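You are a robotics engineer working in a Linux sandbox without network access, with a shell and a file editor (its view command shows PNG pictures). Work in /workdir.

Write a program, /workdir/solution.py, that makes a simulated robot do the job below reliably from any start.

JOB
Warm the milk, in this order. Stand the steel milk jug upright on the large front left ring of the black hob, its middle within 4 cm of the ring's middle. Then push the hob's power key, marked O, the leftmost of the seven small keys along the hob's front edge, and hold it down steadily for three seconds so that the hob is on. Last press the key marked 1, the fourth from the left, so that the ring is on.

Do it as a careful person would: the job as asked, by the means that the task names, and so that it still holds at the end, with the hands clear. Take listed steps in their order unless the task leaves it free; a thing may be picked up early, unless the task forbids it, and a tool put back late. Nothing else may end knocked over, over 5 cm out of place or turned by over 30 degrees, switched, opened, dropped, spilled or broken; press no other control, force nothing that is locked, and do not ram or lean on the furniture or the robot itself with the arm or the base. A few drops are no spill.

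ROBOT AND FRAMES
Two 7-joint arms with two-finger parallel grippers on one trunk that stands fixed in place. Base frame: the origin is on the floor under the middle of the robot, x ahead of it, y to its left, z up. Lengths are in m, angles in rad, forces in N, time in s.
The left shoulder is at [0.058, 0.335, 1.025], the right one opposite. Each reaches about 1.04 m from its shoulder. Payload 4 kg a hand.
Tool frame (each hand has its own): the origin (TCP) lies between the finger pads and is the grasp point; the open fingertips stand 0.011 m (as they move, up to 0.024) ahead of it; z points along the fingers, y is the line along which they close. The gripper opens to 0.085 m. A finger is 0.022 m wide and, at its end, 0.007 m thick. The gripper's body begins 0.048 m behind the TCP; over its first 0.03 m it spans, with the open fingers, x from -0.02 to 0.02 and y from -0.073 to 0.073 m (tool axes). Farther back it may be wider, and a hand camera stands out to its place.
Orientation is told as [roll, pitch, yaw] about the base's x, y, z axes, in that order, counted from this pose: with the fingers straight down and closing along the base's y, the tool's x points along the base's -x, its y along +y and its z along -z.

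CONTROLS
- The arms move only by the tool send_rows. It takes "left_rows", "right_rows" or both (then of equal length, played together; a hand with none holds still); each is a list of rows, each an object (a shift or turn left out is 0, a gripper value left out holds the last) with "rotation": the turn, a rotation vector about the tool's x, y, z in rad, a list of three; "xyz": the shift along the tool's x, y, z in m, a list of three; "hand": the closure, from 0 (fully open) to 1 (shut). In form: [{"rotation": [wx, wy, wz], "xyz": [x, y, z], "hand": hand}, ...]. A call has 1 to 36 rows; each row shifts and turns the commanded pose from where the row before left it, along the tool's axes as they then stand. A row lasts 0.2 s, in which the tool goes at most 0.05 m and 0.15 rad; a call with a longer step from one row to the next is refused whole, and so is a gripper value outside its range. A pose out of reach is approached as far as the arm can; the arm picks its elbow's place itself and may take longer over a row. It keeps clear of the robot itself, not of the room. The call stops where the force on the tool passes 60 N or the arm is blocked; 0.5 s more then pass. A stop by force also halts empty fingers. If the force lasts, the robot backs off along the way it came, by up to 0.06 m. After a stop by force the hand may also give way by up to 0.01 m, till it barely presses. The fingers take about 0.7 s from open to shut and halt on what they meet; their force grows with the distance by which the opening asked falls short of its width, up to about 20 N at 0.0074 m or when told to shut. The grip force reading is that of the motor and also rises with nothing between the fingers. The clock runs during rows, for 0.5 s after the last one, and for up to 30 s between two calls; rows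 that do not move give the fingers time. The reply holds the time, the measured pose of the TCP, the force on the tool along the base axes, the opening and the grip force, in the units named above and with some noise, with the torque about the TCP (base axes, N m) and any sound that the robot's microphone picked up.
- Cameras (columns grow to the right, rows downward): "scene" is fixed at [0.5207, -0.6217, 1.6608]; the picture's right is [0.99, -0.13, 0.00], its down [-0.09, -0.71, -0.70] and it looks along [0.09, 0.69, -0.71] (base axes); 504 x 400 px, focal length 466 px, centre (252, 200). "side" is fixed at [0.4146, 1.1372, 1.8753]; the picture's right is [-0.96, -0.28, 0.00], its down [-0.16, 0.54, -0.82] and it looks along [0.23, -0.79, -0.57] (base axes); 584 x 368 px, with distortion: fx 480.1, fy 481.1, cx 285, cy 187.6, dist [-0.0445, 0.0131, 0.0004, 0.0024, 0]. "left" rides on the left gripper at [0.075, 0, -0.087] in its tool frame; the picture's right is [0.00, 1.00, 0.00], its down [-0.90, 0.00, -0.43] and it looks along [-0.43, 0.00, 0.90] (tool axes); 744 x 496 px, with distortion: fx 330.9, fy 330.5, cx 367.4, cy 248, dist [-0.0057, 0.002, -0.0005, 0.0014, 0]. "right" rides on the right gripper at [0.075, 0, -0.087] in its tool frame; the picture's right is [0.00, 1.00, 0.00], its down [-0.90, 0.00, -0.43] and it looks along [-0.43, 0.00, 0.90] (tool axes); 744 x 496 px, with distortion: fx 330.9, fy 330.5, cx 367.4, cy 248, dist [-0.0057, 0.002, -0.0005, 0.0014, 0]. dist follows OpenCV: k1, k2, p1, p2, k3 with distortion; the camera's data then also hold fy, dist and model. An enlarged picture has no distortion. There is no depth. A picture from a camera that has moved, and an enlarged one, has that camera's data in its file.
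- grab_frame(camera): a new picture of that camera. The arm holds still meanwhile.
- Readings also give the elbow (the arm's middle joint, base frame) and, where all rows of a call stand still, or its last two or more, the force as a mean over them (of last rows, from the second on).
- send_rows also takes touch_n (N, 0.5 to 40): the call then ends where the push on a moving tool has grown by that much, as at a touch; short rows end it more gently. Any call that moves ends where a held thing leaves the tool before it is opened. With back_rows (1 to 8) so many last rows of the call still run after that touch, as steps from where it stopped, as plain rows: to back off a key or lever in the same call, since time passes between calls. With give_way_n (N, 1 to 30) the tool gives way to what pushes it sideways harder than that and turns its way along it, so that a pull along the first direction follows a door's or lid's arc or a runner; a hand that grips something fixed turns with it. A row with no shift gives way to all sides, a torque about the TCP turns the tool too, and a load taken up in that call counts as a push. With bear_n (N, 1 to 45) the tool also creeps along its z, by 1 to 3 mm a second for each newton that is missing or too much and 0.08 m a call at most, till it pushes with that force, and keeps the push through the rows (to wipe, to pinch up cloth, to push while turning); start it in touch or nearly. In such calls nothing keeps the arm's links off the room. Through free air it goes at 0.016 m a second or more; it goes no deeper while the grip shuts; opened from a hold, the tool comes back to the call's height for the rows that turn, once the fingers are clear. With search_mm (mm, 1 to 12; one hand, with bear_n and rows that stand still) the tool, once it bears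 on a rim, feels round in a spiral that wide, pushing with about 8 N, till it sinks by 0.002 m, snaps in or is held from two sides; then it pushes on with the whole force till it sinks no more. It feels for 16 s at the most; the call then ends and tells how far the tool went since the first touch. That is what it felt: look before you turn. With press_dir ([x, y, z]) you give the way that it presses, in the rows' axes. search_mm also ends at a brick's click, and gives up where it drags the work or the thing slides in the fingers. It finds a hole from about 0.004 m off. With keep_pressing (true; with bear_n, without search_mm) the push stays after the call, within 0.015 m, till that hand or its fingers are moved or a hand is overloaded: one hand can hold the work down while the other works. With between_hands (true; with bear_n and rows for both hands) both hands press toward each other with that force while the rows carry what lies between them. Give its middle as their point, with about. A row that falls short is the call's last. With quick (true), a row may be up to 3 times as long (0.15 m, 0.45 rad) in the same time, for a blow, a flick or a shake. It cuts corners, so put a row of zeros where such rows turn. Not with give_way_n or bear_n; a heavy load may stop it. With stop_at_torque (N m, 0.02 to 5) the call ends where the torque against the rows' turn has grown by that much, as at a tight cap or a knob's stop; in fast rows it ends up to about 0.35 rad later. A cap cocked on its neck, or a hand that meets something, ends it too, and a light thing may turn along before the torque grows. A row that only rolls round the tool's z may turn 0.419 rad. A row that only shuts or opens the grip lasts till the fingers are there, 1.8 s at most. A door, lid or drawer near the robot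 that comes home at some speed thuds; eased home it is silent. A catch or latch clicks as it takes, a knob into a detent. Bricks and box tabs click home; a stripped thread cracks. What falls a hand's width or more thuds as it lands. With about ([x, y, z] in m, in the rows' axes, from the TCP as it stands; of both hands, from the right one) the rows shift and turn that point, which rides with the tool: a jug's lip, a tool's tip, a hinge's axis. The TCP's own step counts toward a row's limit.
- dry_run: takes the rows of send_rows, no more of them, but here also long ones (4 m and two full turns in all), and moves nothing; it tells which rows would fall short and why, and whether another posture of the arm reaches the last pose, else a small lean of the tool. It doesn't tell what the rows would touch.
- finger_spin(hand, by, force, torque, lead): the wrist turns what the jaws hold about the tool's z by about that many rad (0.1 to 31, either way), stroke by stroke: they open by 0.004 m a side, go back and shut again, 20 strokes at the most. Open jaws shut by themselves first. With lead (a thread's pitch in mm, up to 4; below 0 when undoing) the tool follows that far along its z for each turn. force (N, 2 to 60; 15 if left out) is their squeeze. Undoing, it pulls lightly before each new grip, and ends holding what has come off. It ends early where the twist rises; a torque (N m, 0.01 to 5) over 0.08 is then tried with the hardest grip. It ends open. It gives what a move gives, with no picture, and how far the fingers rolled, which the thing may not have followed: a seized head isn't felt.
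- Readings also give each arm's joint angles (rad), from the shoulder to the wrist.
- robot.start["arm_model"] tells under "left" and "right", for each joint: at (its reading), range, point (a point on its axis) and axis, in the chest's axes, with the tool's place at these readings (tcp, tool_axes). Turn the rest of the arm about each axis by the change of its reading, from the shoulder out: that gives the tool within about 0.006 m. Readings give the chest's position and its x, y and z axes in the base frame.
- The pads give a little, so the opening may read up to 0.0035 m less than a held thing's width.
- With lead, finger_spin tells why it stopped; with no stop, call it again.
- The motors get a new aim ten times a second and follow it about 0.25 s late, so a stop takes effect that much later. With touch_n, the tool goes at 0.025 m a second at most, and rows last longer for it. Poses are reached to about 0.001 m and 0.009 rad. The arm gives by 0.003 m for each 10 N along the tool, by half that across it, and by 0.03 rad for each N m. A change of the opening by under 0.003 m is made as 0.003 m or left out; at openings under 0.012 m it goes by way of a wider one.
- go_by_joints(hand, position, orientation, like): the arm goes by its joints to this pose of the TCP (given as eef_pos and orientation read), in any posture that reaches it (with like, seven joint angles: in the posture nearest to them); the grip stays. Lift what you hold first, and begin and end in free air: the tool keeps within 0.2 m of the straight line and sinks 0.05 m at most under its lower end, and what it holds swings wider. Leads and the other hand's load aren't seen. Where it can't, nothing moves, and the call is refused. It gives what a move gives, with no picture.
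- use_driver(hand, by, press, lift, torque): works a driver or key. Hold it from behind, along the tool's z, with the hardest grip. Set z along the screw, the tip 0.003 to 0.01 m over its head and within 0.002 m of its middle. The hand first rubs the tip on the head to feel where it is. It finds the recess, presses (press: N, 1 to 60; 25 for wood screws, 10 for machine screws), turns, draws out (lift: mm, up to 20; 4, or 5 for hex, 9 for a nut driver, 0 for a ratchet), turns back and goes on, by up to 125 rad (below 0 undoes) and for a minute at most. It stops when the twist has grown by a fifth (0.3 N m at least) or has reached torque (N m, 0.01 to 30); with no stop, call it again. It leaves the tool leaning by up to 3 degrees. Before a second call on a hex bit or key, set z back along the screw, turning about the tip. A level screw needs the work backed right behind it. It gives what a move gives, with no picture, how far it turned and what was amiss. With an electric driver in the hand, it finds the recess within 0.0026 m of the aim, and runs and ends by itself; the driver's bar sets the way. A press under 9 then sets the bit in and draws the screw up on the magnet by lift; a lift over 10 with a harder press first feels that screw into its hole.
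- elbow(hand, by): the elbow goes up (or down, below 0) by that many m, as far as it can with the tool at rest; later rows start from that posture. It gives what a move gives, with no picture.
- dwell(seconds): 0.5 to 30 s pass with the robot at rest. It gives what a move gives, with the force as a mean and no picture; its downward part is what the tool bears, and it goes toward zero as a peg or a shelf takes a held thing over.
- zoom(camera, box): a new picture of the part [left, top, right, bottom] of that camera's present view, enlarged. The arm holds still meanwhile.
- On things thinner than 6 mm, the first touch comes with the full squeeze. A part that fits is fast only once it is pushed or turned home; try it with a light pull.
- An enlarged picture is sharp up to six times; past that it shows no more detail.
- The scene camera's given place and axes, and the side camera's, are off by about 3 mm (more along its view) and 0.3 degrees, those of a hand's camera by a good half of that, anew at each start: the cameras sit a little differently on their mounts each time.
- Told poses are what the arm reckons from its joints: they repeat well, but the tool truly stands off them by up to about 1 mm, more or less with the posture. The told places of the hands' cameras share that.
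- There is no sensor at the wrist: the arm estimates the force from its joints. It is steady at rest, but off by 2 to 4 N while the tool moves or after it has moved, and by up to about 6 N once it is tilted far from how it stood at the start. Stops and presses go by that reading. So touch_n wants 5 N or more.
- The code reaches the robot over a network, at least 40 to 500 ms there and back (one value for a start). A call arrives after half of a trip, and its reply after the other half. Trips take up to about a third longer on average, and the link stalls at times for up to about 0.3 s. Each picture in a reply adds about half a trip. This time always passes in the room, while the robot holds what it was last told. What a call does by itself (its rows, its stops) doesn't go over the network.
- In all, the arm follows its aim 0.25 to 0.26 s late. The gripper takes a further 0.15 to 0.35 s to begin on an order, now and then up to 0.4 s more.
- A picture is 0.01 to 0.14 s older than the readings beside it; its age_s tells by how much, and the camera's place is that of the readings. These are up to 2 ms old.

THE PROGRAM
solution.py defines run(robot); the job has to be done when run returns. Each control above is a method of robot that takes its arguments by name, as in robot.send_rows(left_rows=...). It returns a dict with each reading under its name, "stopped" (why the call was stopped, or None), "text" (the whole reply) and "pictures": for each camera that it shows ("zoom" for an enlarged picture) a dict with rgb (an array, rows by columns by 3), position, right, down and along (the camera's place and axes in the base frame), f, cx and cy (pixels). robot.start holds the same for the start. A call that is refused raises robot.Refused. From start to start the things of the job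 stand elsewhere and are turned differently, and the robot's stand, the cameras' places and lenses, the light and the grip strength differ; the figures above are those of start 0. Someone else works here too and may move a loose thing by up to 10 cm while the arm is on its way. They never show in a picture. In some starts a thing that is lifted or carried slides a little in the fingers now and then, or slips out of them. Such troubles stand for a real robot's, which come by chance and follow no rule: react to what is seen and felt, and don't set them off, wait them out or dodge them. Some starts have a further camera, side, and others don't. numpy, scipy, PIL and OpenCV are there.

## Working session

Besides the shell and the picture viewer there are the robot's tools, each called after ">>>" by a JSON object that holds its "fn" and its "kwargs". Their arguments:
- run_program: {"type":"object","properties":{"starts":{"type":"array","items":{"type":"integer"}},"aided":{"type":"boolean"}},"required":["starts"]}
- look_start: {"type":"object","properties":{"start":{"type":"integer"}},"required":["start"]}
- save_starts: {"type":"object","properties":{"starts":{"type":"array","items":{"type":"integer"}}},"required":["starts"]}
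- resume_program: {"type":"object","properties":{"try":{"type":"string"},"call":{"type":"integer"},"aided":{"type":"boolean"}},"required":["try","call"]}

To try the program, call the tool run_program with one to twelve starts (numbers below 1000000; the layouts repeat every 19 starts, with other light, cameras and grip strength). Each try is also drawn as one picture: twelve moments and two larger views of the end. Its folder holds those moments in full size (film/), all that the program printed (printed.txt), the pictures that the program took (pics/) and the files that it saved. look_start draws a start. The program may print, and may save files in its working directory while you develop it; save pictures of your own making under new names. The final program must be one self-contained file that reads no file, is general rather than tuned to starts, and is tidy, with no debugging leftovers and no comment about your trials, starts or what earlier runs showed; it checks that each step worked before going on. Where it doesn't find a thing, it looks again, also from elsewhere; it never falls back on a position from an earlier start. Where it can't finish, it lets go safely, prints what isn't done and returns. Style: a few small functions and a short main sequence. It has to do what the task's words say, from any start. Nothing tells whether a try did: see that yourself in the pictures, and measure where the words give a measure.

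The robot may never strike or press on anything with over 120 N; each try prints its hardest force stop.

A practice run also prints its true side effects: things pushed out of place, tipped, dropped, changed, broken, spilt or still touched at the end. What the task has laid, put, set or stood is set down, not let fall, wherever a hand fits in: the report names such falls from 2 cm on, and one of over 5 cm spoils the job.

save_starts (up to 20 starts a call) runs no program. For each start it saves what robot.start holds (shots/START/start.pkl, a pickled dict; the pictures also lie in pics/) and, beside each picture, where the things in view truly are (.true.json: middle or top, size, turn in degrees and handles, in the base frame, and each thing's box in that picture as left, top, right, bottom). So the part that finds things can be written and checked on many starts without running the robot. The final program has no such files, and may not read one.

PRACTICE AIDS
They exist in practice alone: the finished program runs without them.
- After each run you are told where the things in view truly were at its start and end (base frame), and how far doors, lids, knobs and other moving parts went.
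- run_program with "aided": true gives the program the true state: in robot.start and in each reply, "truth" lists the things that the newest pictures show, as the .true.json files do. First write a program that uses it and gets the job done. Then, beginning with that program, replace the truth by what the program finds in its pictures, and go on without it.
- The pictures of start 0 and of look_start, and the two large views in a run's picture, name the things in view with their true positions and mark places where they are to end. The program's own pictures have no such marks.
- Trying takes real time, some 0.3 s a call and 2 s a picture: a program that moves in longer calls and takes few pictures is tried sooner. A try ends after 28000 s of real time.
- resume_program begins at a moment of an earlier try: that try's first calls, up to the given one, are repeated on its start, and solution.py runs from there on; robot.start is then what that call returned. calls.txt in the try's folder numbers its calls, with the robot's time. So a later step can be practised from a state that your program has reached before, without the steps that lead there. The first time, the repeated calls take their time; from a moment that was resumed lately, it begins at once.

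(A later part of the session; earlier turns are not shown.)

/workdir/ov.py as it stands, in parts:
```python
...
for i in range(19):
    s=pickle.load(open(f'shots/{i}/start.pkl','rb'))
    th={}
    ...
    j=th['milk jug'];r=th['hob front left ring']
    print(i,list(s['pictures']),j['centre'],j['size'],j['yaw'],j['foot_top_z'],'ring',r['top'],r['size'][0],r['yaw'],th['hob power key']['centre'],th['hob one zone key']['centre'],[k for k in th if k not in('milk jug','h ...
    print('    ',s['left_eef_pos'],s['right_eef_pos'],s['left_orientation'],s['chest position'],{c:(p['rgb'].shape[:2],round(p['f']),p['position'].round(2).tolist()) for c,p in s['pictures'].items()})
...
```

View /tmp/ov0.png

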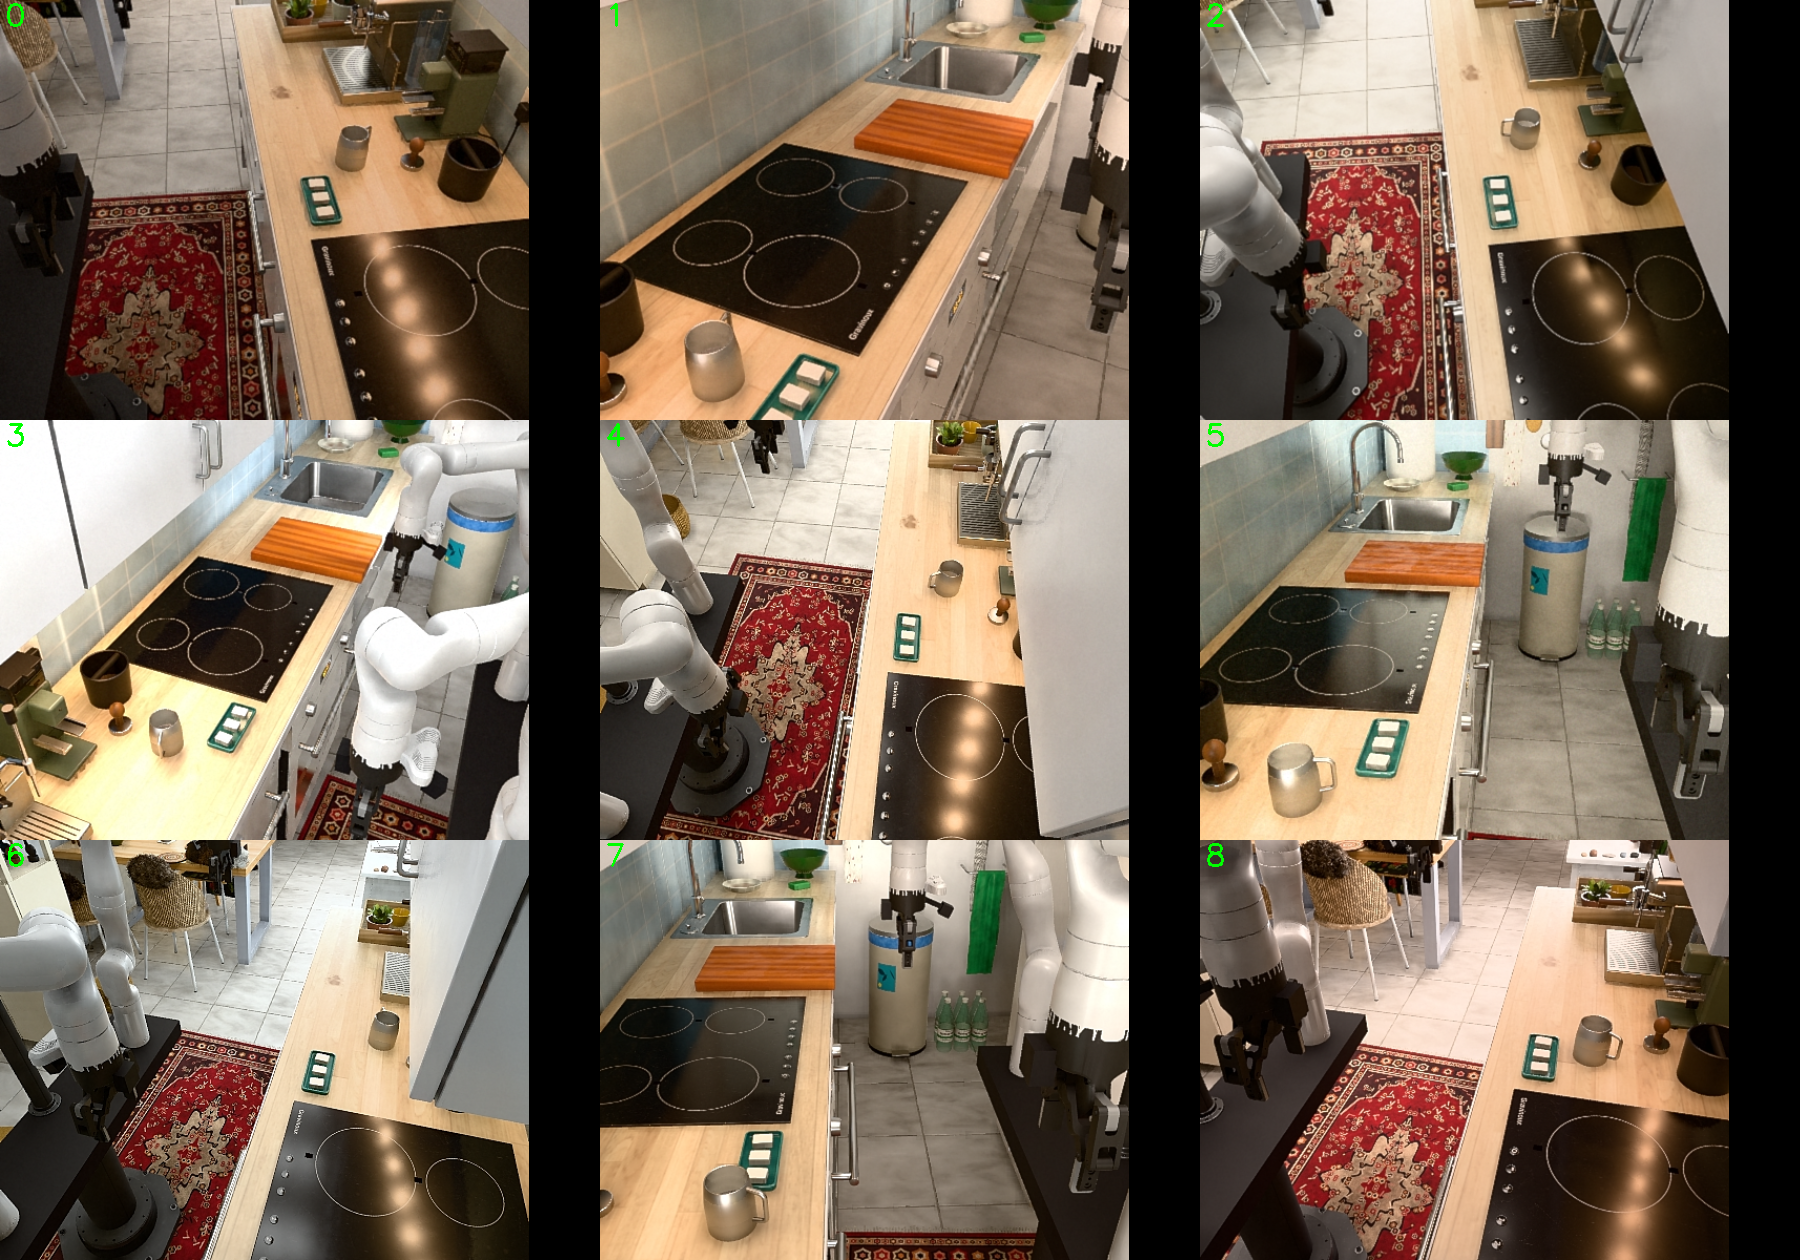

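View /tmp/ov1.png

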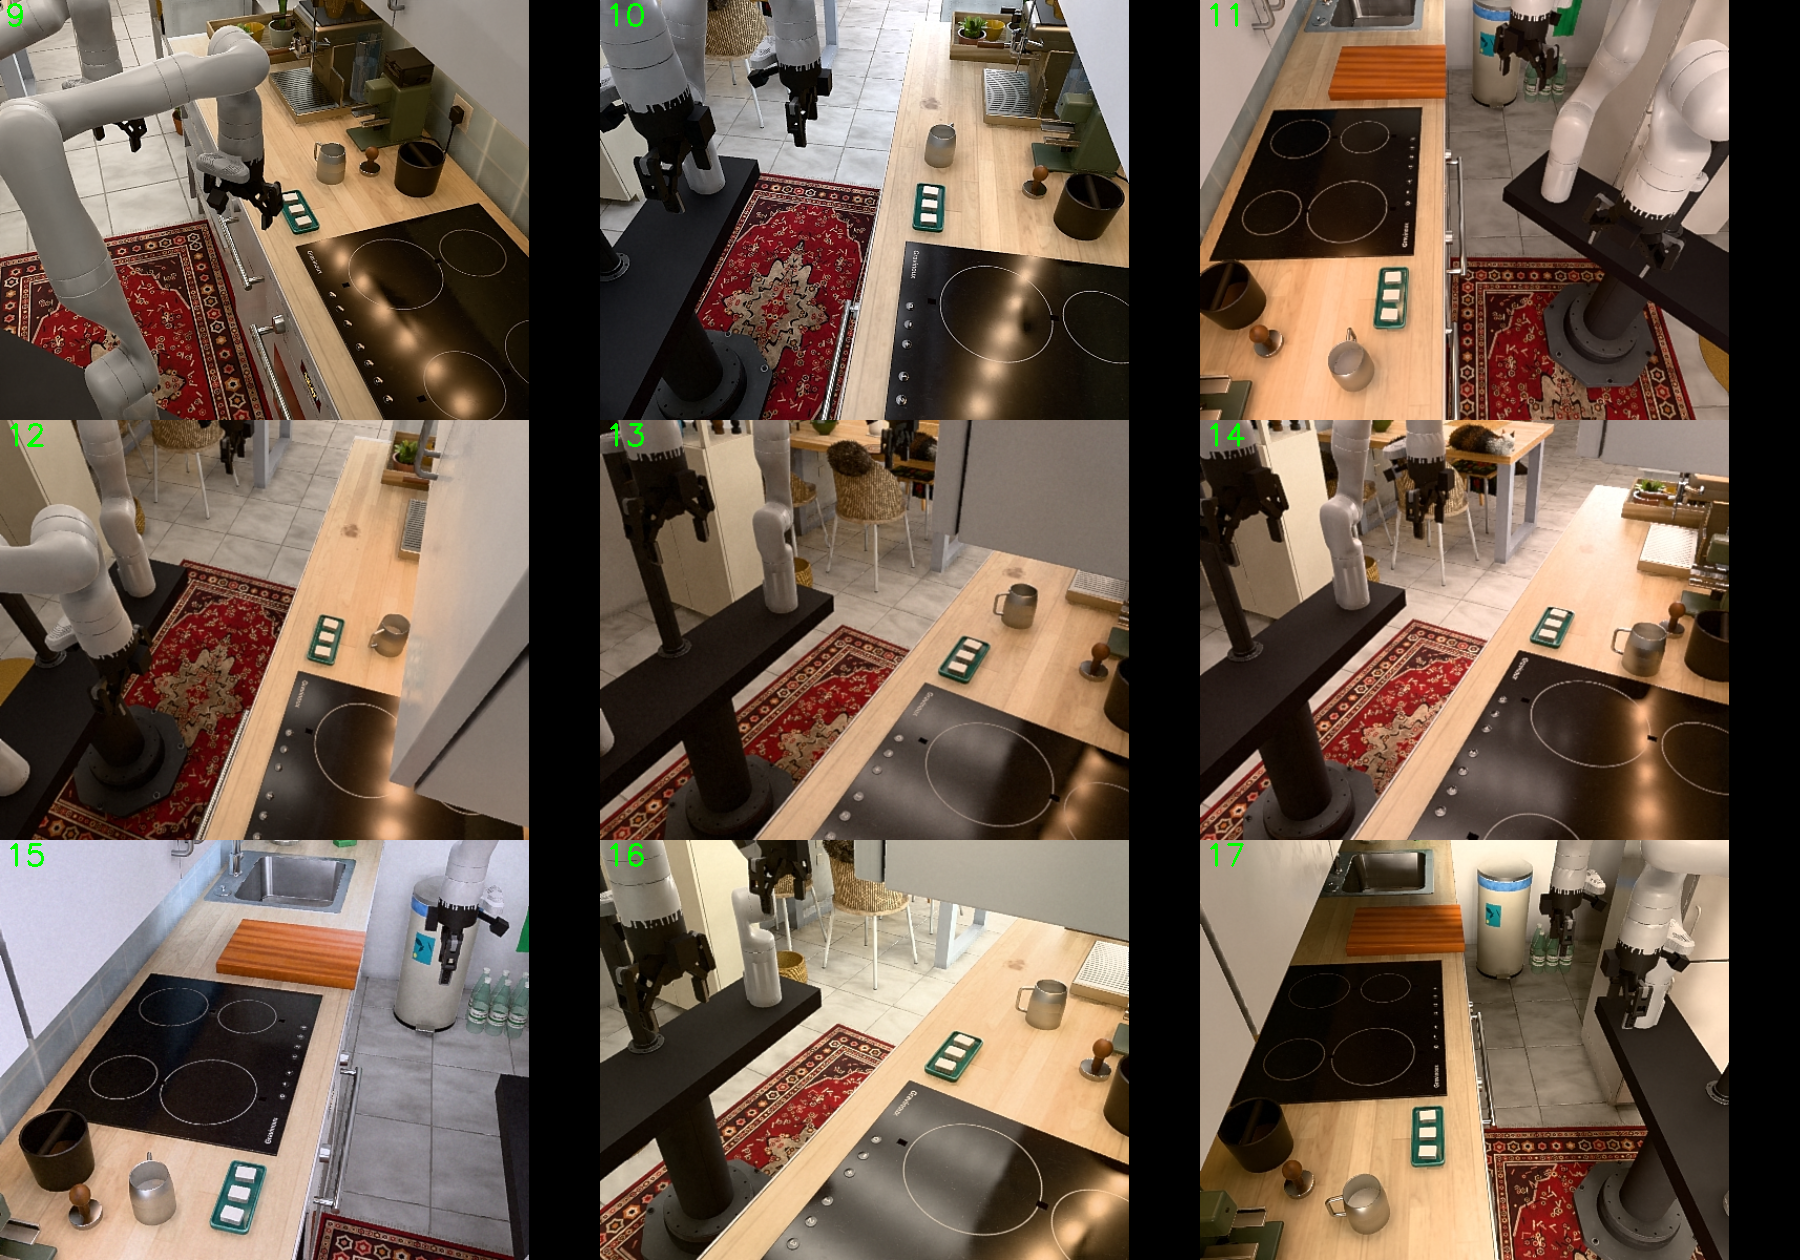

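```bash
cd /workdir; cat > ov2.py <<'E'
import pickle,json,glob,numpy as np,cv2,sys
from PIL import Image
for cam in ['side','right','left']:
    ims=[]
    for i in [1,2,4,6,9,10,11,13,14,16,17,18]:
        s=pickle.load(open(f'shots/{i}/start.pkl','rb'))
        im=s['pictures'][cam]['rgb'].copy()
        c=np.zeros((400,600,3),np.uint8); 
        k=min(600/im.shape[1],400/im.shape[0]); im=cv2.resize(im,None,fx=k,fy=k); c[:im.shape[0],:im.shape[1]]=im[:400,:600]
        cv2.putText(c,str(i),(5,25),0,1,(0,255,0),2)
        ims.append(c)
    Image.fromarray(np.vstack([np.hstack(ims[r*3:r*3+3]) for r in range(4)])).save(f'/tmp/{cam}.png')
E
python ov2.py; cat shots/9/pics/000_right.true.json; echo; cat shots/16/pics/000_*.true.json | python -c "
import sys,re
print('\n'.join(sorted(set(re.findall(r'\{\"name[^}]*\}',sys.stdin.read())))))"
```

```text
{"time_s": 0.0, "things": [{"name": "milk jug", "centre": [0.885, -0.366, 0.924], "size": [0.076, 0.105, 0.088], "yaw": -23.0, "tilt": 0, "foot_top_z": [0.88, 0.968], "box": [353, 443, 395, 461]}, {"name": "hob front left ring", "top": [0.616, -0.642, 0.886], "size": [0.168, 0.168], "yaw": -135.0}, {"name": "hob power key", "centre": [0.49, -0.541, 0.886], "handles": [[0.49, -0.541, 0.888]], "moves": "slides", "axis": [0.0, 0.0, -1.0], "now": -0.0, "shut_open": [0.0, 0.002], "box": [237, 255, 253, 268]}, {"name": "hob one zone key", "centre": [0.391, -0.64, 0.886], "handles": [[0.391, -0.64, 0.888]], "moves": "slides", "axis": [0.0, 0.0, -1.0], "now": -0.0, "shut_open": [0.0, 0.002], "box": [132, 174, 150, 190]}, {"name": "hob minus key", "centre": [0.462, -0.569, 0.886], "handles": [[0.462, -0.569, 0.888]], "moves": "slides", "axis": [0.0, 0.0, -1.0], "now": -0.0, "shut_open": [0.0, 0.002], "box": [210, 234, 225, 248]}, {"name":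 "hob plus key", "centre": [0.433, -0.598, 0.886], "handles": [[0.433, -0.598, 0.888]], "moves": "slides", "axis": [0.0, 0.0, -1.0], "now": -0.0, "shut_open": [0.0, 0.002], "box": [180, 211, 197, 226]}, {"name": "oven mode dial", "centre": [0.442, -0.437, 0.776], "handles": [[0.441, -0.435, 0.776]], "moves": "turns", "axis": [0.71, -0.71, 0.0], "pivot": [0.45, -0.445, 0.776], "now": -0.0, "shut_open": [0.0, 270.0], "box": [321, 183, 351, 214]}, {"name": "hob two zone key", "centre": [0.363, -0.668, 0.886], "handles": [[0.363, -0.668, 0.888]], "moves": "slides", "axis": [0.0, 0.0, -1.0], "now": -0.0, "shut_open": [0.0, 0.002], "box": [97, 147, 116, 164]}, {"name": "dishwasher tablet", "centre": [0.668, -0.393, 0.891], "size": [0.036, 0.026, 0.015], "yaw": 138.0, "tilt": 0, "foot_top_z": [0.884, 0.899], "box": [352, 359, 381, 387]}, {"name": "hob three zone key", "centre": [0.334, -0.697, 0.886], "handles": [[0.334, -0.697, 0.888]], "moves": "slides", "axis": [0.0, 0.0, -1.0], "now": -0.0, "shut_open": [0.0, 0.002], "box": [60, 118, 80, 136]}, {"name": "dishwasher tablet", "centre": [0.7, -0.361, 0.891], "size": [0.036, 0.026, 0.015], "yaw": 134.0, "tilt": 0, "foot_top_z": [0.884, 0.899], "box": [374, 376, 403, 402]}, {"name": "tablet dish", "centre": [0.7, -0.361, 0.887], "size": [0.07, 0.15, 0.014], "yaw": 135.0, "tilt": 0, "foot_top_z": [0.88, 0.894], "box": [337, 347, 436, 424]}, {"name": "hob four zone key", "centre": [0.306, -0.725, 0.886], "handles": [[0.306, -0.725, 0.888]], "moves": "slides", "axis": [0.0, 0.0, -1.0], "now": -0.0, "shut_open": [0.0, 0.002], "box": [20, 87, 41, 107]}, {"name": "dishwasher tablet", "centre": [0.733, -0.328, 0.891], "size": [0.036, 0.026, 0.015], "yaw": 130.0, "tilt": 0, "foot_top_z": [0.884, 0.899], "box": [395, 393, 423, 417]}]}
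{"name": "dishwasher tablet", "centre": [0.7, 0.144, 0.891], "size": [0.036, 0.026, 0.015], "yaw": -177.0, "tilt": 0, "foot_top_z": [0.884, 0.899], "box": [255, 226, 268, 236]}
{"name": "dishwasher tablet", "centre": [0.7, 0.144, 0.891], "size": [0.036, 0.026, 0.015], "yaw": -177.0, "tilt": 0, "foot_top_z": [0.884, 0.899], "box": [319, 208, 339, 224]}
{"name": "dishwasher tablet", "centre": [0.7, 0.144, 0.891], "size": [0.036, 0.026, 0.015], "yaw": -177.0, "tilt": 0, "foot_top_z": [0.884, 0.899], "box": [377, 382, 395, 405]}
{"name": "dishwasher tablet", "centre": [0.7, 0.144, 0.891], "size": [0.036, 0.026, 0.015], "yaw": -177.0, "tilt": 0, "foot_top_z": [0.884, 0.899], "box": [613, 378, 645, 401]}
{"name": "dishwasher tablet", "centre": [0.7, 0.19, 0.891], "size": [0.036, 0.026, 0.015], "yaw": 179.0, "tilt": 0, "foot_top_z": [0.884, 0.899], "box": [253, 239, 267, 249]}
{"name": "dishwasher tablet", "centre": [0.7, 0.19, 0.891], "size": [0.036, 0.026, 0.015], "yaw": 179.0, "tilt": 0, "foot_top_z": [0.884, 0.899], "box": [328, 196, 348, 212]}
{"name": "dishwasher tablet", "centre": [0.7, 0.19, 0.891], "size": [0.036, 0.026, 0.015], "yaw": 179.0, "tilt": 0, "foot_top_z": [0.884, 0.899], "box": [407, 382, 426, 405]}
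{"name": "dishwasher tablet", "centre": [0.7, 0.19, 0.891], "size": [0.036, 0.026, 0.015], "yaw": 179.0, "tilt": 0, "foot_top_z": [0.884, 0.899], "box": [646, 379, 681, 403]}
{"name": "hob four zone key", "centre": [0.679, -0.346, 0.886], "handles": [[0.679, -0.346, 0.888]], "moves": "slides", "axis": [0.0, 0.0, -1.0], "now": -0.0, "shut_open": [0.0, 0.002], "box": [251, 371, 265, 382]}
{"name": "hob four zone key", "centre": [0.679, -0.346, 0.886], "handles": [[0.679, -0.346, 0.888]], "moves": "slides", "axis": [0.0, 0.0, -1.0], "now": -0.0, "shut_open": [0.0, 0.002], "box": [59, 376, 72, 385]}
{"name": "hob four zone key", "centre": [0.679, -0.346, 0.886], "handles": [[0.679, -0.346, 0.888]], "moves": "slides", "axis": [0.0, 0.0, -1.0], "now": -0.0, "shut_open": [0.0, 0.002]}
{"name": "hob front left ring", "top": [0.84, -0.068, 0.886], "size": [0.168, 0.168], "yaw": -90.0}
{"name": "hob minus key", "centre": [0.679, -0.126, 0.886], "handles": [[0.679, -0.126, 0.888]], "moves": "slides", "axis": [0.0, 0.0, -1.0], "now": -0.0, "shut_open": [0.0, 0.002], "box": [245, 296, 256, 305]}
{"name": "hob minus key", "centre": [0.679, -0.126, 0.886], "handles": [[0.679, -0.126, 0.888]], "moves": "slides", "axis": [0.0, 0.0, -1.0], "now": -0.0, "shut_open": [0.0, 0.002], "box": [418, 371, 431, 382]}
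{"name": "hob minus key", "centre": [0.679, -0.126, 0.886], "handles": [[0.679, -0.126, 0.888]], "moves": "slides", "axis": [0.0, 0.0, -1.0], "now": -0.0, "shut_open": [0.0, 0.002]}
{"name": "hob one zone key", "centre": [0.679, -0.226, 0.886], "handles": [[0.679, -0.226, 0.888]], "moves": "slides", "axis": [0.0, 0.0, -1.0], "now": -0.0, "shut_open": [0.0, 0.002], "box": [137, 376, 148, 384]}
{"name": "hob one zone key", "centre": [0.679, -0.226, 0.886], "handles": [[0.679, -0.226, 0.888]], "moves": "slides", "axis": [0.0, 0.0, -1.0], "now": -0.0, "shut_open": [0.0, 0.002], "box": [211, 339, 222, 349]}
{"name": "hob one zone key", "centre": [0.679, -0.226, 0.886], "handles": [[0.679, -0.226, 0.888]], "moves": "slides", "axis": [0.0, 0.0, -1.0], "now": -0.0, "shut_open": [0.0, 0.002], "box": [342, 371, 355, 382]}
{"name": "hob one zone key", "centre": [0.679, -0.226, 0.886], "handles": [[0.679, -0.226, 0.888]], "moves": "slides", "axis": [0.0, 0.0, -1.0], "now": -0.0, "shut_open": [0.0, 0.002]}
{"name": "hob plus key", "centre": [0.679, -0.166, 0.886], "handles": [[0.679, -0.166, 0.888]], "moves": "slides", "axis": [0.0, 0.0, -1.0], "now": -0.0, "shut_open": [0.0, 0.002], "box": [232, 312, 243, 322]}
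{"name": "hob plus key", "centre": [0.679, -0.166, 0.886], "handles": [[0.679, -0.166, 0.888]], "moves": "slides", "axis": [0.0, 0.0, -1.0], "now": -0.0, "shut_open": [0.0, 0.002], "box": [387, 371, 401, 382]}
{"name": "hob plus key", "centre": [0.679, -0.166, 0.886], "handles": [[0.679, -0.166, 0.888]], "moves": "slides", "axis": [0.0, 0.0, -1.0], "now": -0.0, "shut_open": [0.0, 0.002]}
{"name": "hob power key", "centre": [0.679, -0.086, 0.886], "handles": [[0.679, -0.086, 0.888]], "moves": "slides", "axis": [0.0, 0.0, -1.0], "now": -0.0, "shut_open": [0.0, 0.002], "box": [235, 378, 241, 386]}
{"name": "hob power key", "centre": [0.679, -0.086, 0.886], "handles": [[0.679, -0.086, 0.888]], "moves": "slides", "axis": [0.0, 0.0, -1.0], "now": -0.0, "shut_open": [0.0, 0.002], "box": [258, 281, 268, 289]}
{"name": "hob power key", "centre": [0.679, -0.086, 0.886], "handles": [[0.679, -0.086, 0.888]], "moves": "slides", "axis": [0.0, 0.0, -1.0], "now": -0.0, "shut_open": [0.0, 0.002], "box": [449, 371, 462, 382]}
{"name": "hob power key", "centre": [0.679, -0.086, 0.886], "handles": [[0.679, -0.086, 0.888]], "moves": "slides", "axis": [0.0, 0.0, -1.0], "now": -0.0, "shut_open": [0.0, 0.002]}
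{"name": "hob three zone key", "centre": [0.679, -0.306, 0.886], "handles": [[0.679, -0.306, 0.888]], "moves": "slides", "axis": [0.0, 0.0, -1.0], "now": -0.0, "shut_open": [0.0, 0.002], "box": [178, 379, 190, 391]}
{"name": "hob three zone key", "centre": [0.679, -0.306, 0.886], "handles": [[0.679, -0.306, 0.888]], "moves": "slides", "axis": [0.0, 0.0, -1.0], "now": -0.0, "shut_open": [0.0, 0.002], "box": [281, 371, 295, 382]}
{"name": "hob three zone key", "centre": [0.679, -0.306, 0.886], "handles": [[0.679, -0.306, 0.888]], "moves": "slides", "axis": [0.0, 0.0, -1.0], "now": -0.0, "shut_open": [0.0, 0.002], "box": [85, 376, 98, 385]}
{"name": "hob three zone key", "centre": [0.679, -0.306, 0.886], "handles": [[0.679, -0.306, 0.888]], "moves": "slides", "axis": [0.0, 0.0, -1.0], "now": -0.0, "shut_open": [0.0, 0.002]}
{"name": "hob two zone key", "centre": [0.679, -0.266, 0.886], "handles": [[0.679, -0.266, 0.888]], "moves": "slides", "axis": [0.0, 0.0, -1.0], "now": -0.0, "shut_open": [0.0, 0.002], "box": [110, 376, 123, 385]}
{"name": "hob two zone key", "centre": [0.679, -0.266, 0.886], "handles": [[0.679, -0.266, 0.888]], "moves": "slides", "axis": [0.0, 0.0, -1.0], "now": -0.0, "shut_open": [0.0, 0.002], "box": [195, 358, 207, 369]}
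{"name": "hob two zone key", "centre": [0.679, -0.266, 0.886], "handles": [[0.679, -0.266, 0.888]], "moves": "slides", "axis": [0.0, 0.0, -1.0], "now": -0.0, "shut_open": [0.0, 0.002], "box": [311, 371, 325, 382]}
{"name": "hob two zone key", "centre": [0.679, -0.266, 0.886], "handles": [[0.679, -0.266, 0.888]], "moves": "slides", "axis": [0.0, 0.0, -1.0], "now": -0.0, "shut_open": [0.0, 0.002]}
{"name": "milk jug", "centre": [0.8, 0.414, 0.924], "size": [0.076, 0.105, 0.088], "yaw": 111.0, "tilt": 0, "foot_top_z": [0.88, 0.968], "box": [177, 291, 228, 344]}
{"name": "milk jug", "centre": [0.8, 0.414, 0.924], "size": [0.076, 0.105, 0.088], "yaw": 111.0, "tilt": 0, "foot_top_z": [0.88, 0.968], "box": [395, 132, 446, 181]}
{"name": "milk jug", "centre": [0.8, 0.414, 0.924], "size": [0.076, 0.105, 0.088], "yaw": 111.0, "tilt": 0, "foot_top_z": [0.88, 0.968], "box": [524, 432, 531, 445]}
{"name": "milk jug", "centre": [0.8, 0.414, 0.924], "size": [0.076, 0.105, 0.088], "yaw": 111.0, "tilt": 0, "foot_top_z": [0.88, 0.968]}
{"name": "oven mode dial", "centre": [0.572, -0.046, 0.776], "handles": [[0.569, -0.046, 0.776]], "moves": "turns", "axis": [1.0, 0.0, 0.0], "pivot": [0.583, -0.046, 0.776], "now": -0.0, "shut_open": [0.0, 270.0], "box": [258, 271, 284, 295]}
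{"name": "oven mode dial", "centre": [0.572, -0.046, 0.776], "handles": [[0.569, -0.046, 0.776]], "moves": "turns", "axis": [1.0, 0.0, 0.0], "pivot": [0.583, -0.046, 0.776], "now": -0.0, "shut_open": [0.0, 270.0], "box": [304, 206, 309, 219]}
{"name": "oven mode dial", "centre": [0.572, -0.046, 0.776], "handles": [[0.569, -0.046, 0.776]], "moves": "turns", "axis": [1.0, 0.0, 0.0], "pivot": [0.583, -0.046, 0.776], "now": -0.0, "shut_open": [0.0, 270.0], "box": [458, 253, 488, 278]}
{"name": "oven mode dial", "centre": [0.572, -0.046, 0.776], "handles": [[0.569, -0.046, 0.776]], "moves": "turns", "axis": [1.0, 0.0, 0.0], "pivot": [0.583, -0.046, 0.776], "now": -0.0, "shut_open": [0.0, 270.0]}
{"name": "oven temperature dial", "centre": [0.572, -0.386, 0.776], "handles": [[0.569, -0.386, 0.776]], "moves": "turns", "axis": [1.0, 0.0, 0.0], "pivot": [0.583, -0.386, 0.776], "now": -0.0, "shut_open": [0.0, 260.0], "box": [227, 253, 258, 278]}
{"name": "oven temperature dial", "centre": [0.572, -0.386, 0.776], "handles": [[0.569, -0.386, 0.776]], "moves": "turns", "axis": [1.0, 0.0, 0.0], "pivot": [0.583, -0.386, 0.776], "now": -0.0, "shut_open": [0.0, 260.0], "box": [304, 148, 308, 158]}
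{"name": "oven temperature dial", "centre": [0.572, -0.386, 0.776], "handles": [[0.569, -0.386, 0.776]], "moves": "turns", "axis": [1.0, 0.0, 0.0], "pivot": [0.583, -0.386, 0.776], "now": -0.0, "shut_open": [0.0, 260.0], "box": [52, 271, 88, 294]}
{"name": "oven temperature dial", "centre": [0.572, -0.386, 0.776], "handles": [[0.569, -0.386, 0.776]], "moves": "turns", "axis": [1.0, 0.0, 0.0], "pivot": [0.583, -0.386, 0.776], "now": -0.0, "shut_open": [0.0, 260.0]}
{"name": "tablet dish", "centre": [0.7, 0.19, 0.887], "size": [0.07, 0.15, 0.014], "yaw": -180.0, "tilt": 0, "foot_top_z": [0.88, 0.894], "box": [244, 223, 275, 270]}
{"name": "tablet dish", "centre": [0.7, 0.19, 0.887], "size": [0.07, 0.15, 0.014], "yaw": -180.0, "tilt": 0, "foot_top_z": [0.88, 0.894], "box": [309, 182, 365, 231]}
{"name": "tablet dish", "centre": [0.7, 0.19, 0.887], "size": [0.07, 0.15, 0.014], "yaw": -180.0, "tilt": 0, "foot_top_z": [0.88, 0.894], "box": [367, 372, 468, 411]}
{"name": "tablet dish", "centre": [0.7, 0.19, 0.887], "size": [0.07, 0.15, 0.014], "yaw": -180.0, "tilt": 0, "foot_top_z": [0.88, 0.894], "box": [603, 367, 730, 410]}
```

View /tmp/side.png

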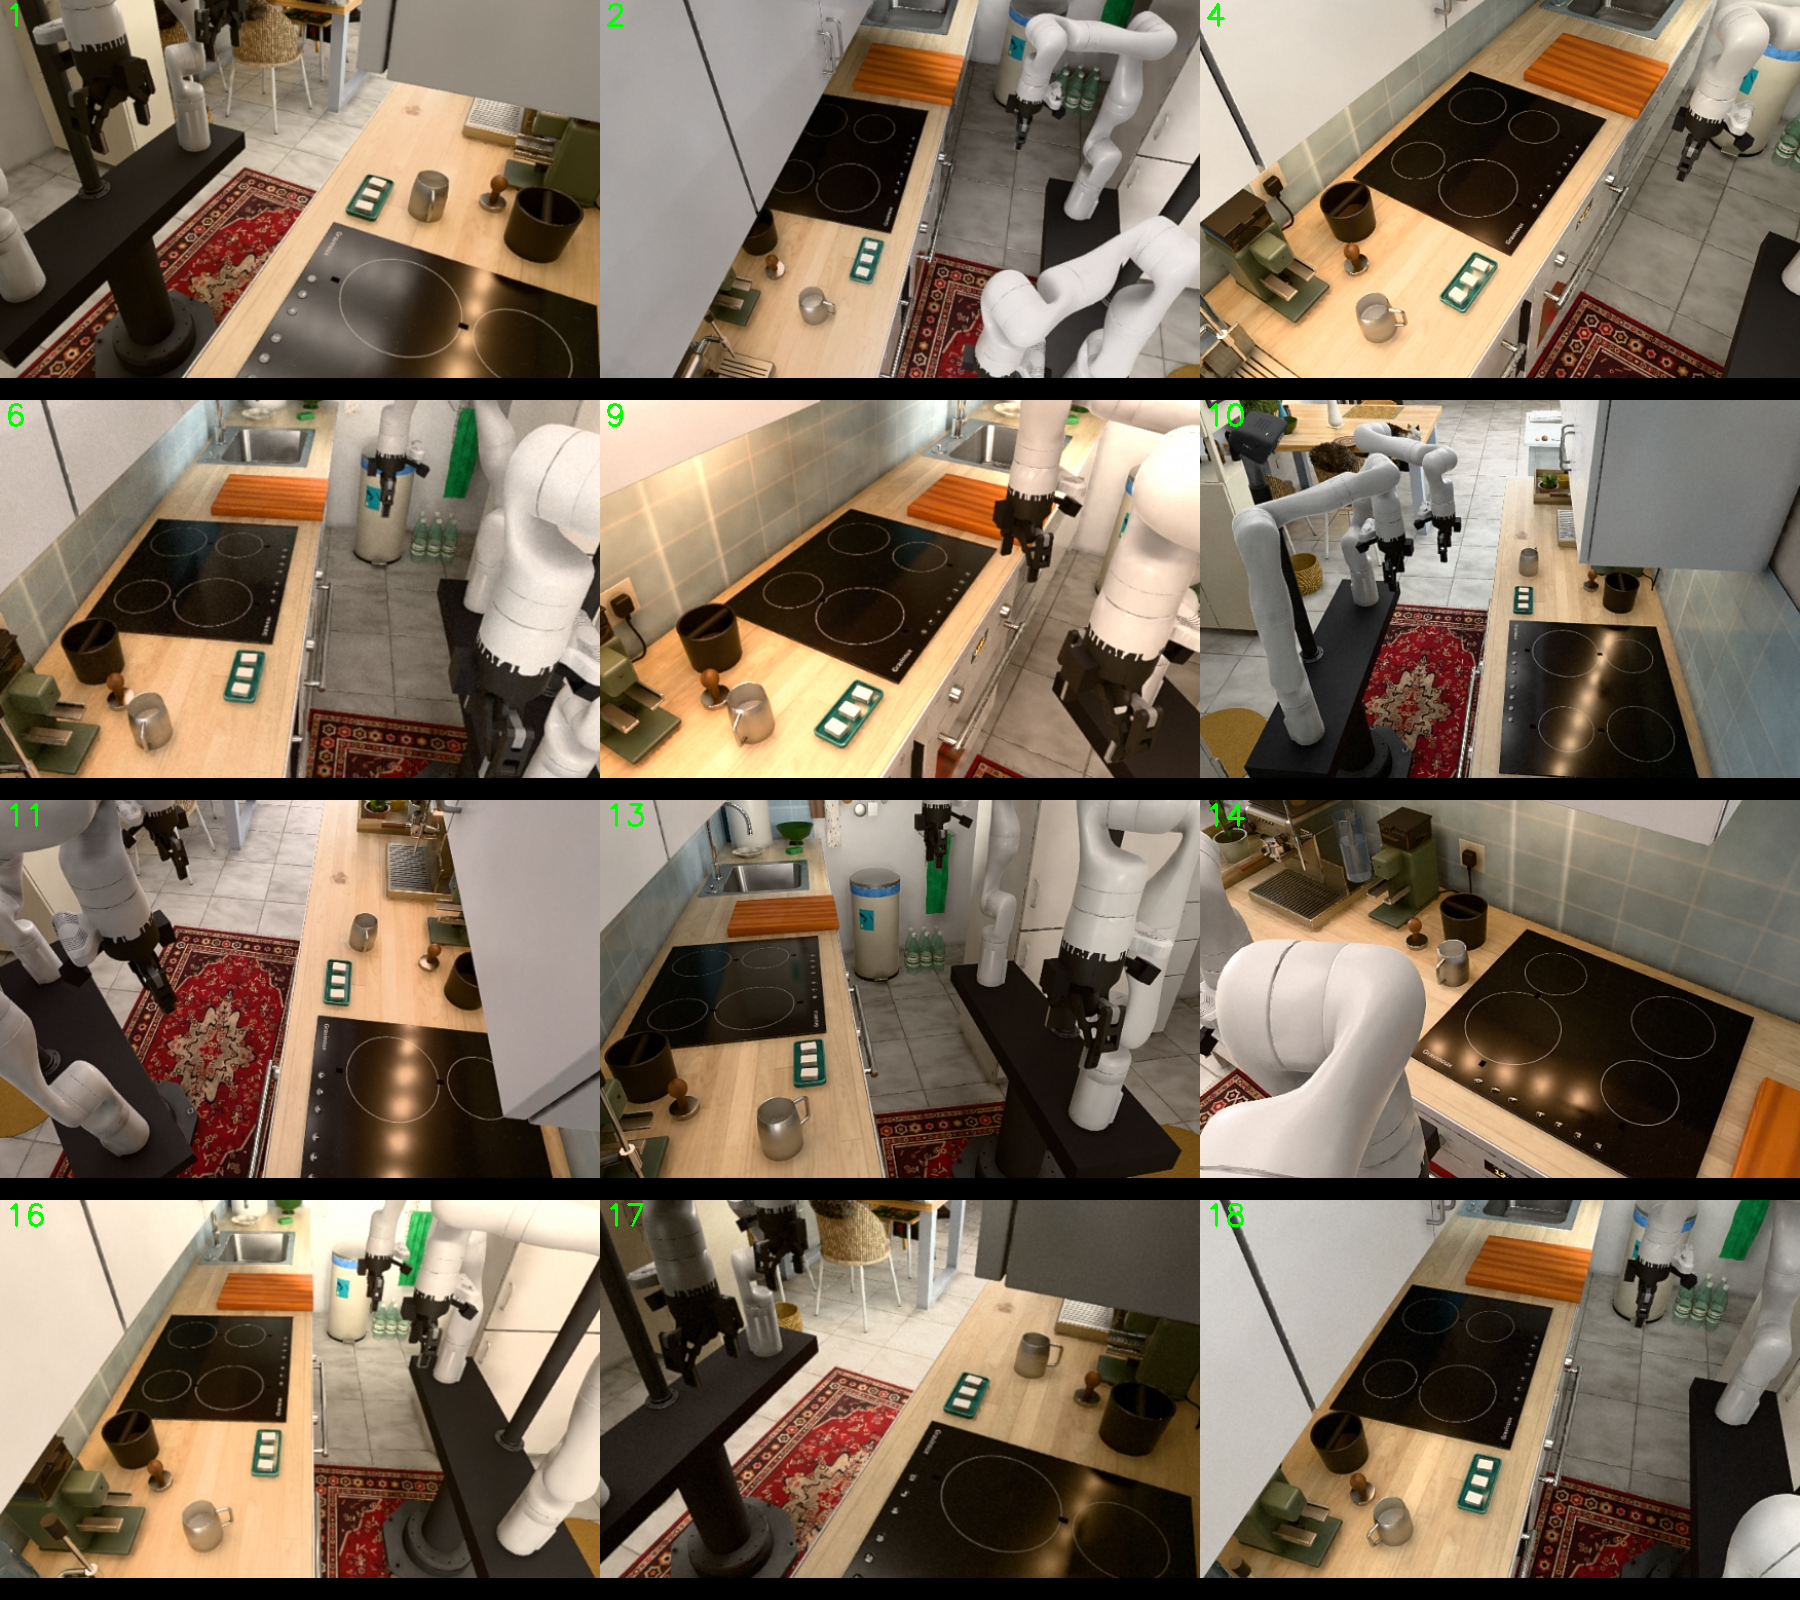

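View /tmp/right.png

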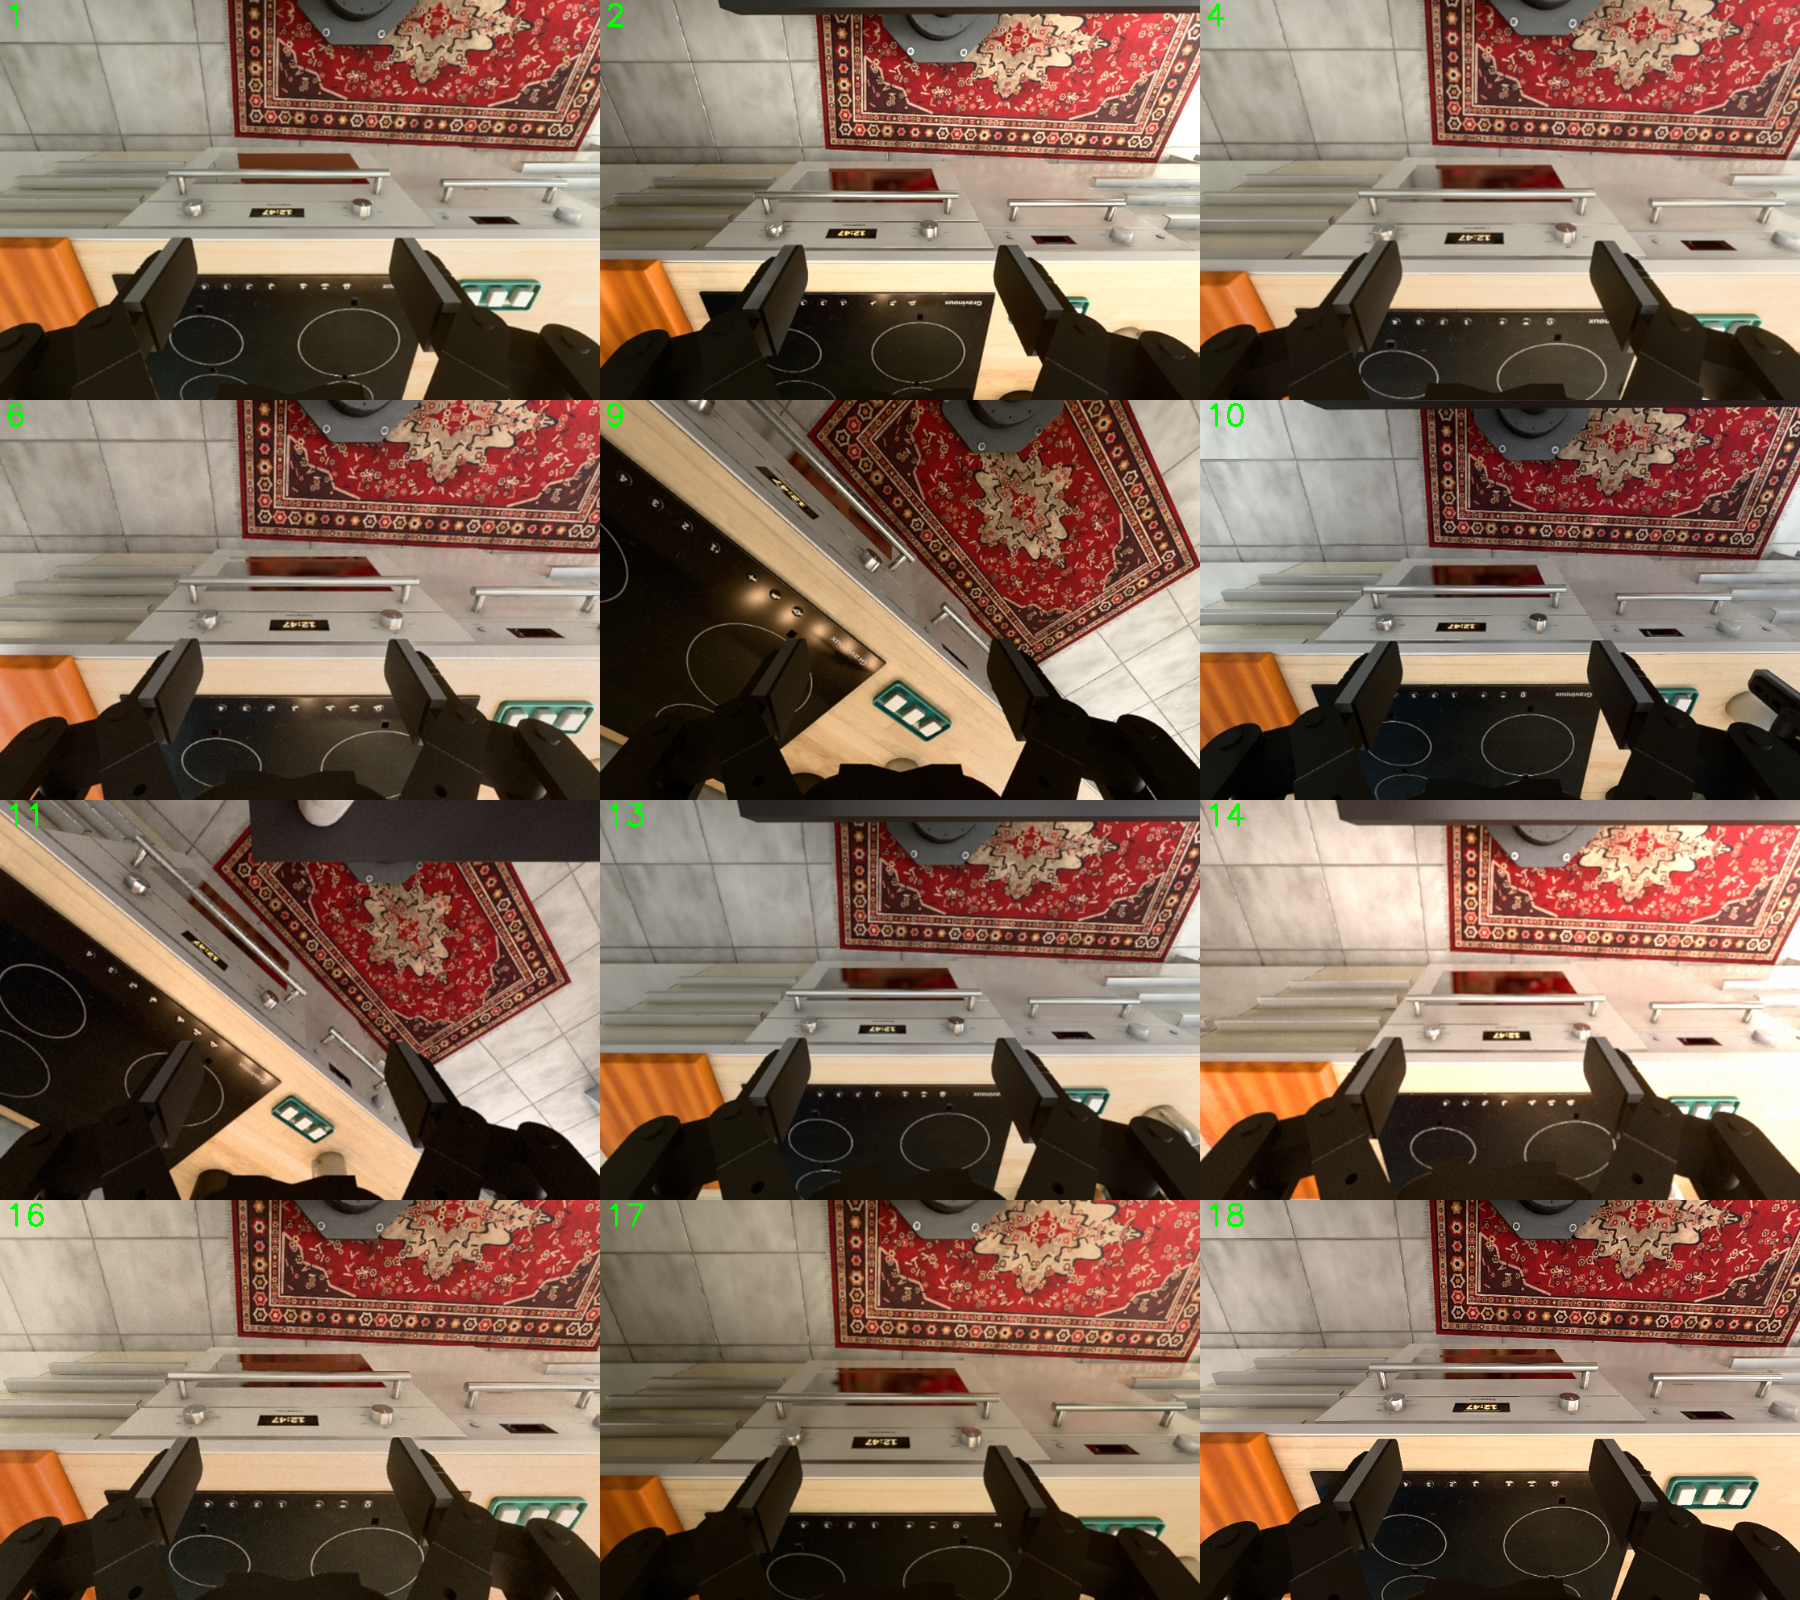

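```bash
mkdir -p /workdir/dev && cd /workdir/dev && cat > base.py <<'E'
import numpy as np, cv2, pickle
from scipy.spatial.transform import Rotation as Rot
R0=np.diag([-1.,1,-1])
def pose(r,h):
    return np.array(r[h+'_eef_pos']), Rot.from_euler('xyz',r[h+'_orientation']).as_matrix()@R0
def rpy(R): return Rot.from_matrix(R@R0).as_euler('xyz').tolist()
def aim(az,tilt,up=True):
    z=np.array([np.sin(tilt)*np.cos(az),np.sin(tilt)*np.sin(az),-np.cos(tilt)])
    y=np.array([np.sin(az),-np.cos(az),0.])*(1 if up else -1)
    return np.column_stack([np.cross(y,z),y,z])
def rows_to(p,R,p1,R1,step=0.04,turn=0.13,hand=None):
    w=Rot.from_matrix(R.T@R1).as_rotvec()
    n=int(max(1,np.ceil(np.linalg.norm(p1-p)/step),np.ceil(np.linalg.norm(w)/turn)))
    rows=[]
    for i in range(n):
        Ri=R@Rot.from_rotvec(w*i/n).as_matrix()
        row={'xyz':(Ri.T@(p1-p)/n).tolist(),'rotation':(w/n).tolist()}
        if hand is not None: row['hand']=hand
        rows.append(row)
    return rows
class B:
    def __init__(s,robot): s.robot=robot; s.r=robot.start
    def send(s,h,rows,**k):
        s.r=s.robot.send_rows(**{h+'_rows':rows},**k); return s.r
    def move(s,h,p1,R1=None,step=0.04,hand=None,**k):
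        p,R=pose(s.r,h)
        if R1 is None: R1=R
        rows=rows_to(p,R,np.array(p1),R1,step,hand=hand)
        for i in range(0,len(rows),36): s.send(h,rows[i:i+36],**k)
        p,R=pose(s.r,h)
        print(h,'t',s.r['t'],'err',(p-p1).round(4),np.round(np.linalg.norm(Rot.from_matrix(R.T@R1).as_rotvec()),3),s.r['stopped'],'F',s.r[h+'_contact_force'],'q',s.r[h+'_joint angles'],'elb',s.r[h+'_elbow'],list(s.r['pictures']))
    def flip(s,h):
        q=s.r[h+'_joint angles'][6]
        sg=-np.sign(q)*np.sign(np.dot(s.robot.start['arm_model'][h]['axis'][6],np.array(s.robot.start['arm_model'][h]['tool_axes'])[2]))
        s.send(h,[{'rotation':[0,0,float(sg*np.pi/8)]}]*8)
        print(s.r['text'])
def proj(c,P):
    d=np.asarray(P)-c['position']; z=d@c['along']
    return np.stack([c['cx']+c['f']*(d@c['right'])/z,c['cy']+c.get('fy',c['f'])*(d@c['down'])/z],-1)
def zoom_at(robot,cam,c,P,size):
    u=proj(c,P); w=size*c['f']/((np.array(P)-c['position'])@c['along'])
    H,W=c['rgb'].shape[:2]
    box=[int(max(0,u[0]-w*W/H)),int(max(0,u[1]-w)),int(min(W,u[0]+w*W/H)),int(min(H,u[1]+w))]
    r=robot.zoom(camera=cam,box=box)
    z=r['pictures']['zoom']; print(box,z['rgb'].shape,{k:v for k,v in z.items() if k!='rgb'})
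    return z
def truth(r):
    t=r['truth']
    if isinstance(t,dict): t=t['things']
    return {x['name']:x for x in t}
E
cat > e1.py <<'E'
def run(robot):
    b=B(robot); T=truth(robot.start); print(robot.start['truth'])
    j=T['milk jug']; ha=np.radians(j['yaw']+90); J=np.array(j['centre'])-0.0145*np.array([np.cos(ha),np.sin(ha),0])
    ring=np.array(T['hob front left ring']['top'])
    b.flip('left'); b.flip('right')
    b.move('left',[0.5,0.3,1.2],aim(0,np.radians(45)))
    b.move('right',[0.5,-0.2,1.2],aim(0,np.radians(45)))
    for h in ('left','right'): robot.grab_frame(camera=h)
    b.move('right',[ring[0]-0.2,-0.2,1.05],aim(0,np.radians(20)))
    c=robot.grab_frame(camera='right')['pictures']['right']
    zoom_at(robot,'right',c,ring+[-0.16,-0.09,0],0.07)
    for az,t,d in [(0,50,0.12),(-35,85,0.16),(35,70,0.14)]:
        R=aim(np.radians(az),np.radians(t))
        b.move('left',J+[0,0,0.04]-d*R[:,2],R)
        c=robot.grab_frame(camera='left')['pictures']['left']
        zoom_at(robot,'left',c,J,0.07)
    for cam in ('scene','side'): zoom_at(robot,cam,robot.start['pictures'][cam],J,0.07)
    print(robot.dry_run(left_rows=[{'xyz':[0,0,0.5]}])['text'])
E
cat base.py e1.py > ../solution.py
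```

```text
(no output)
```

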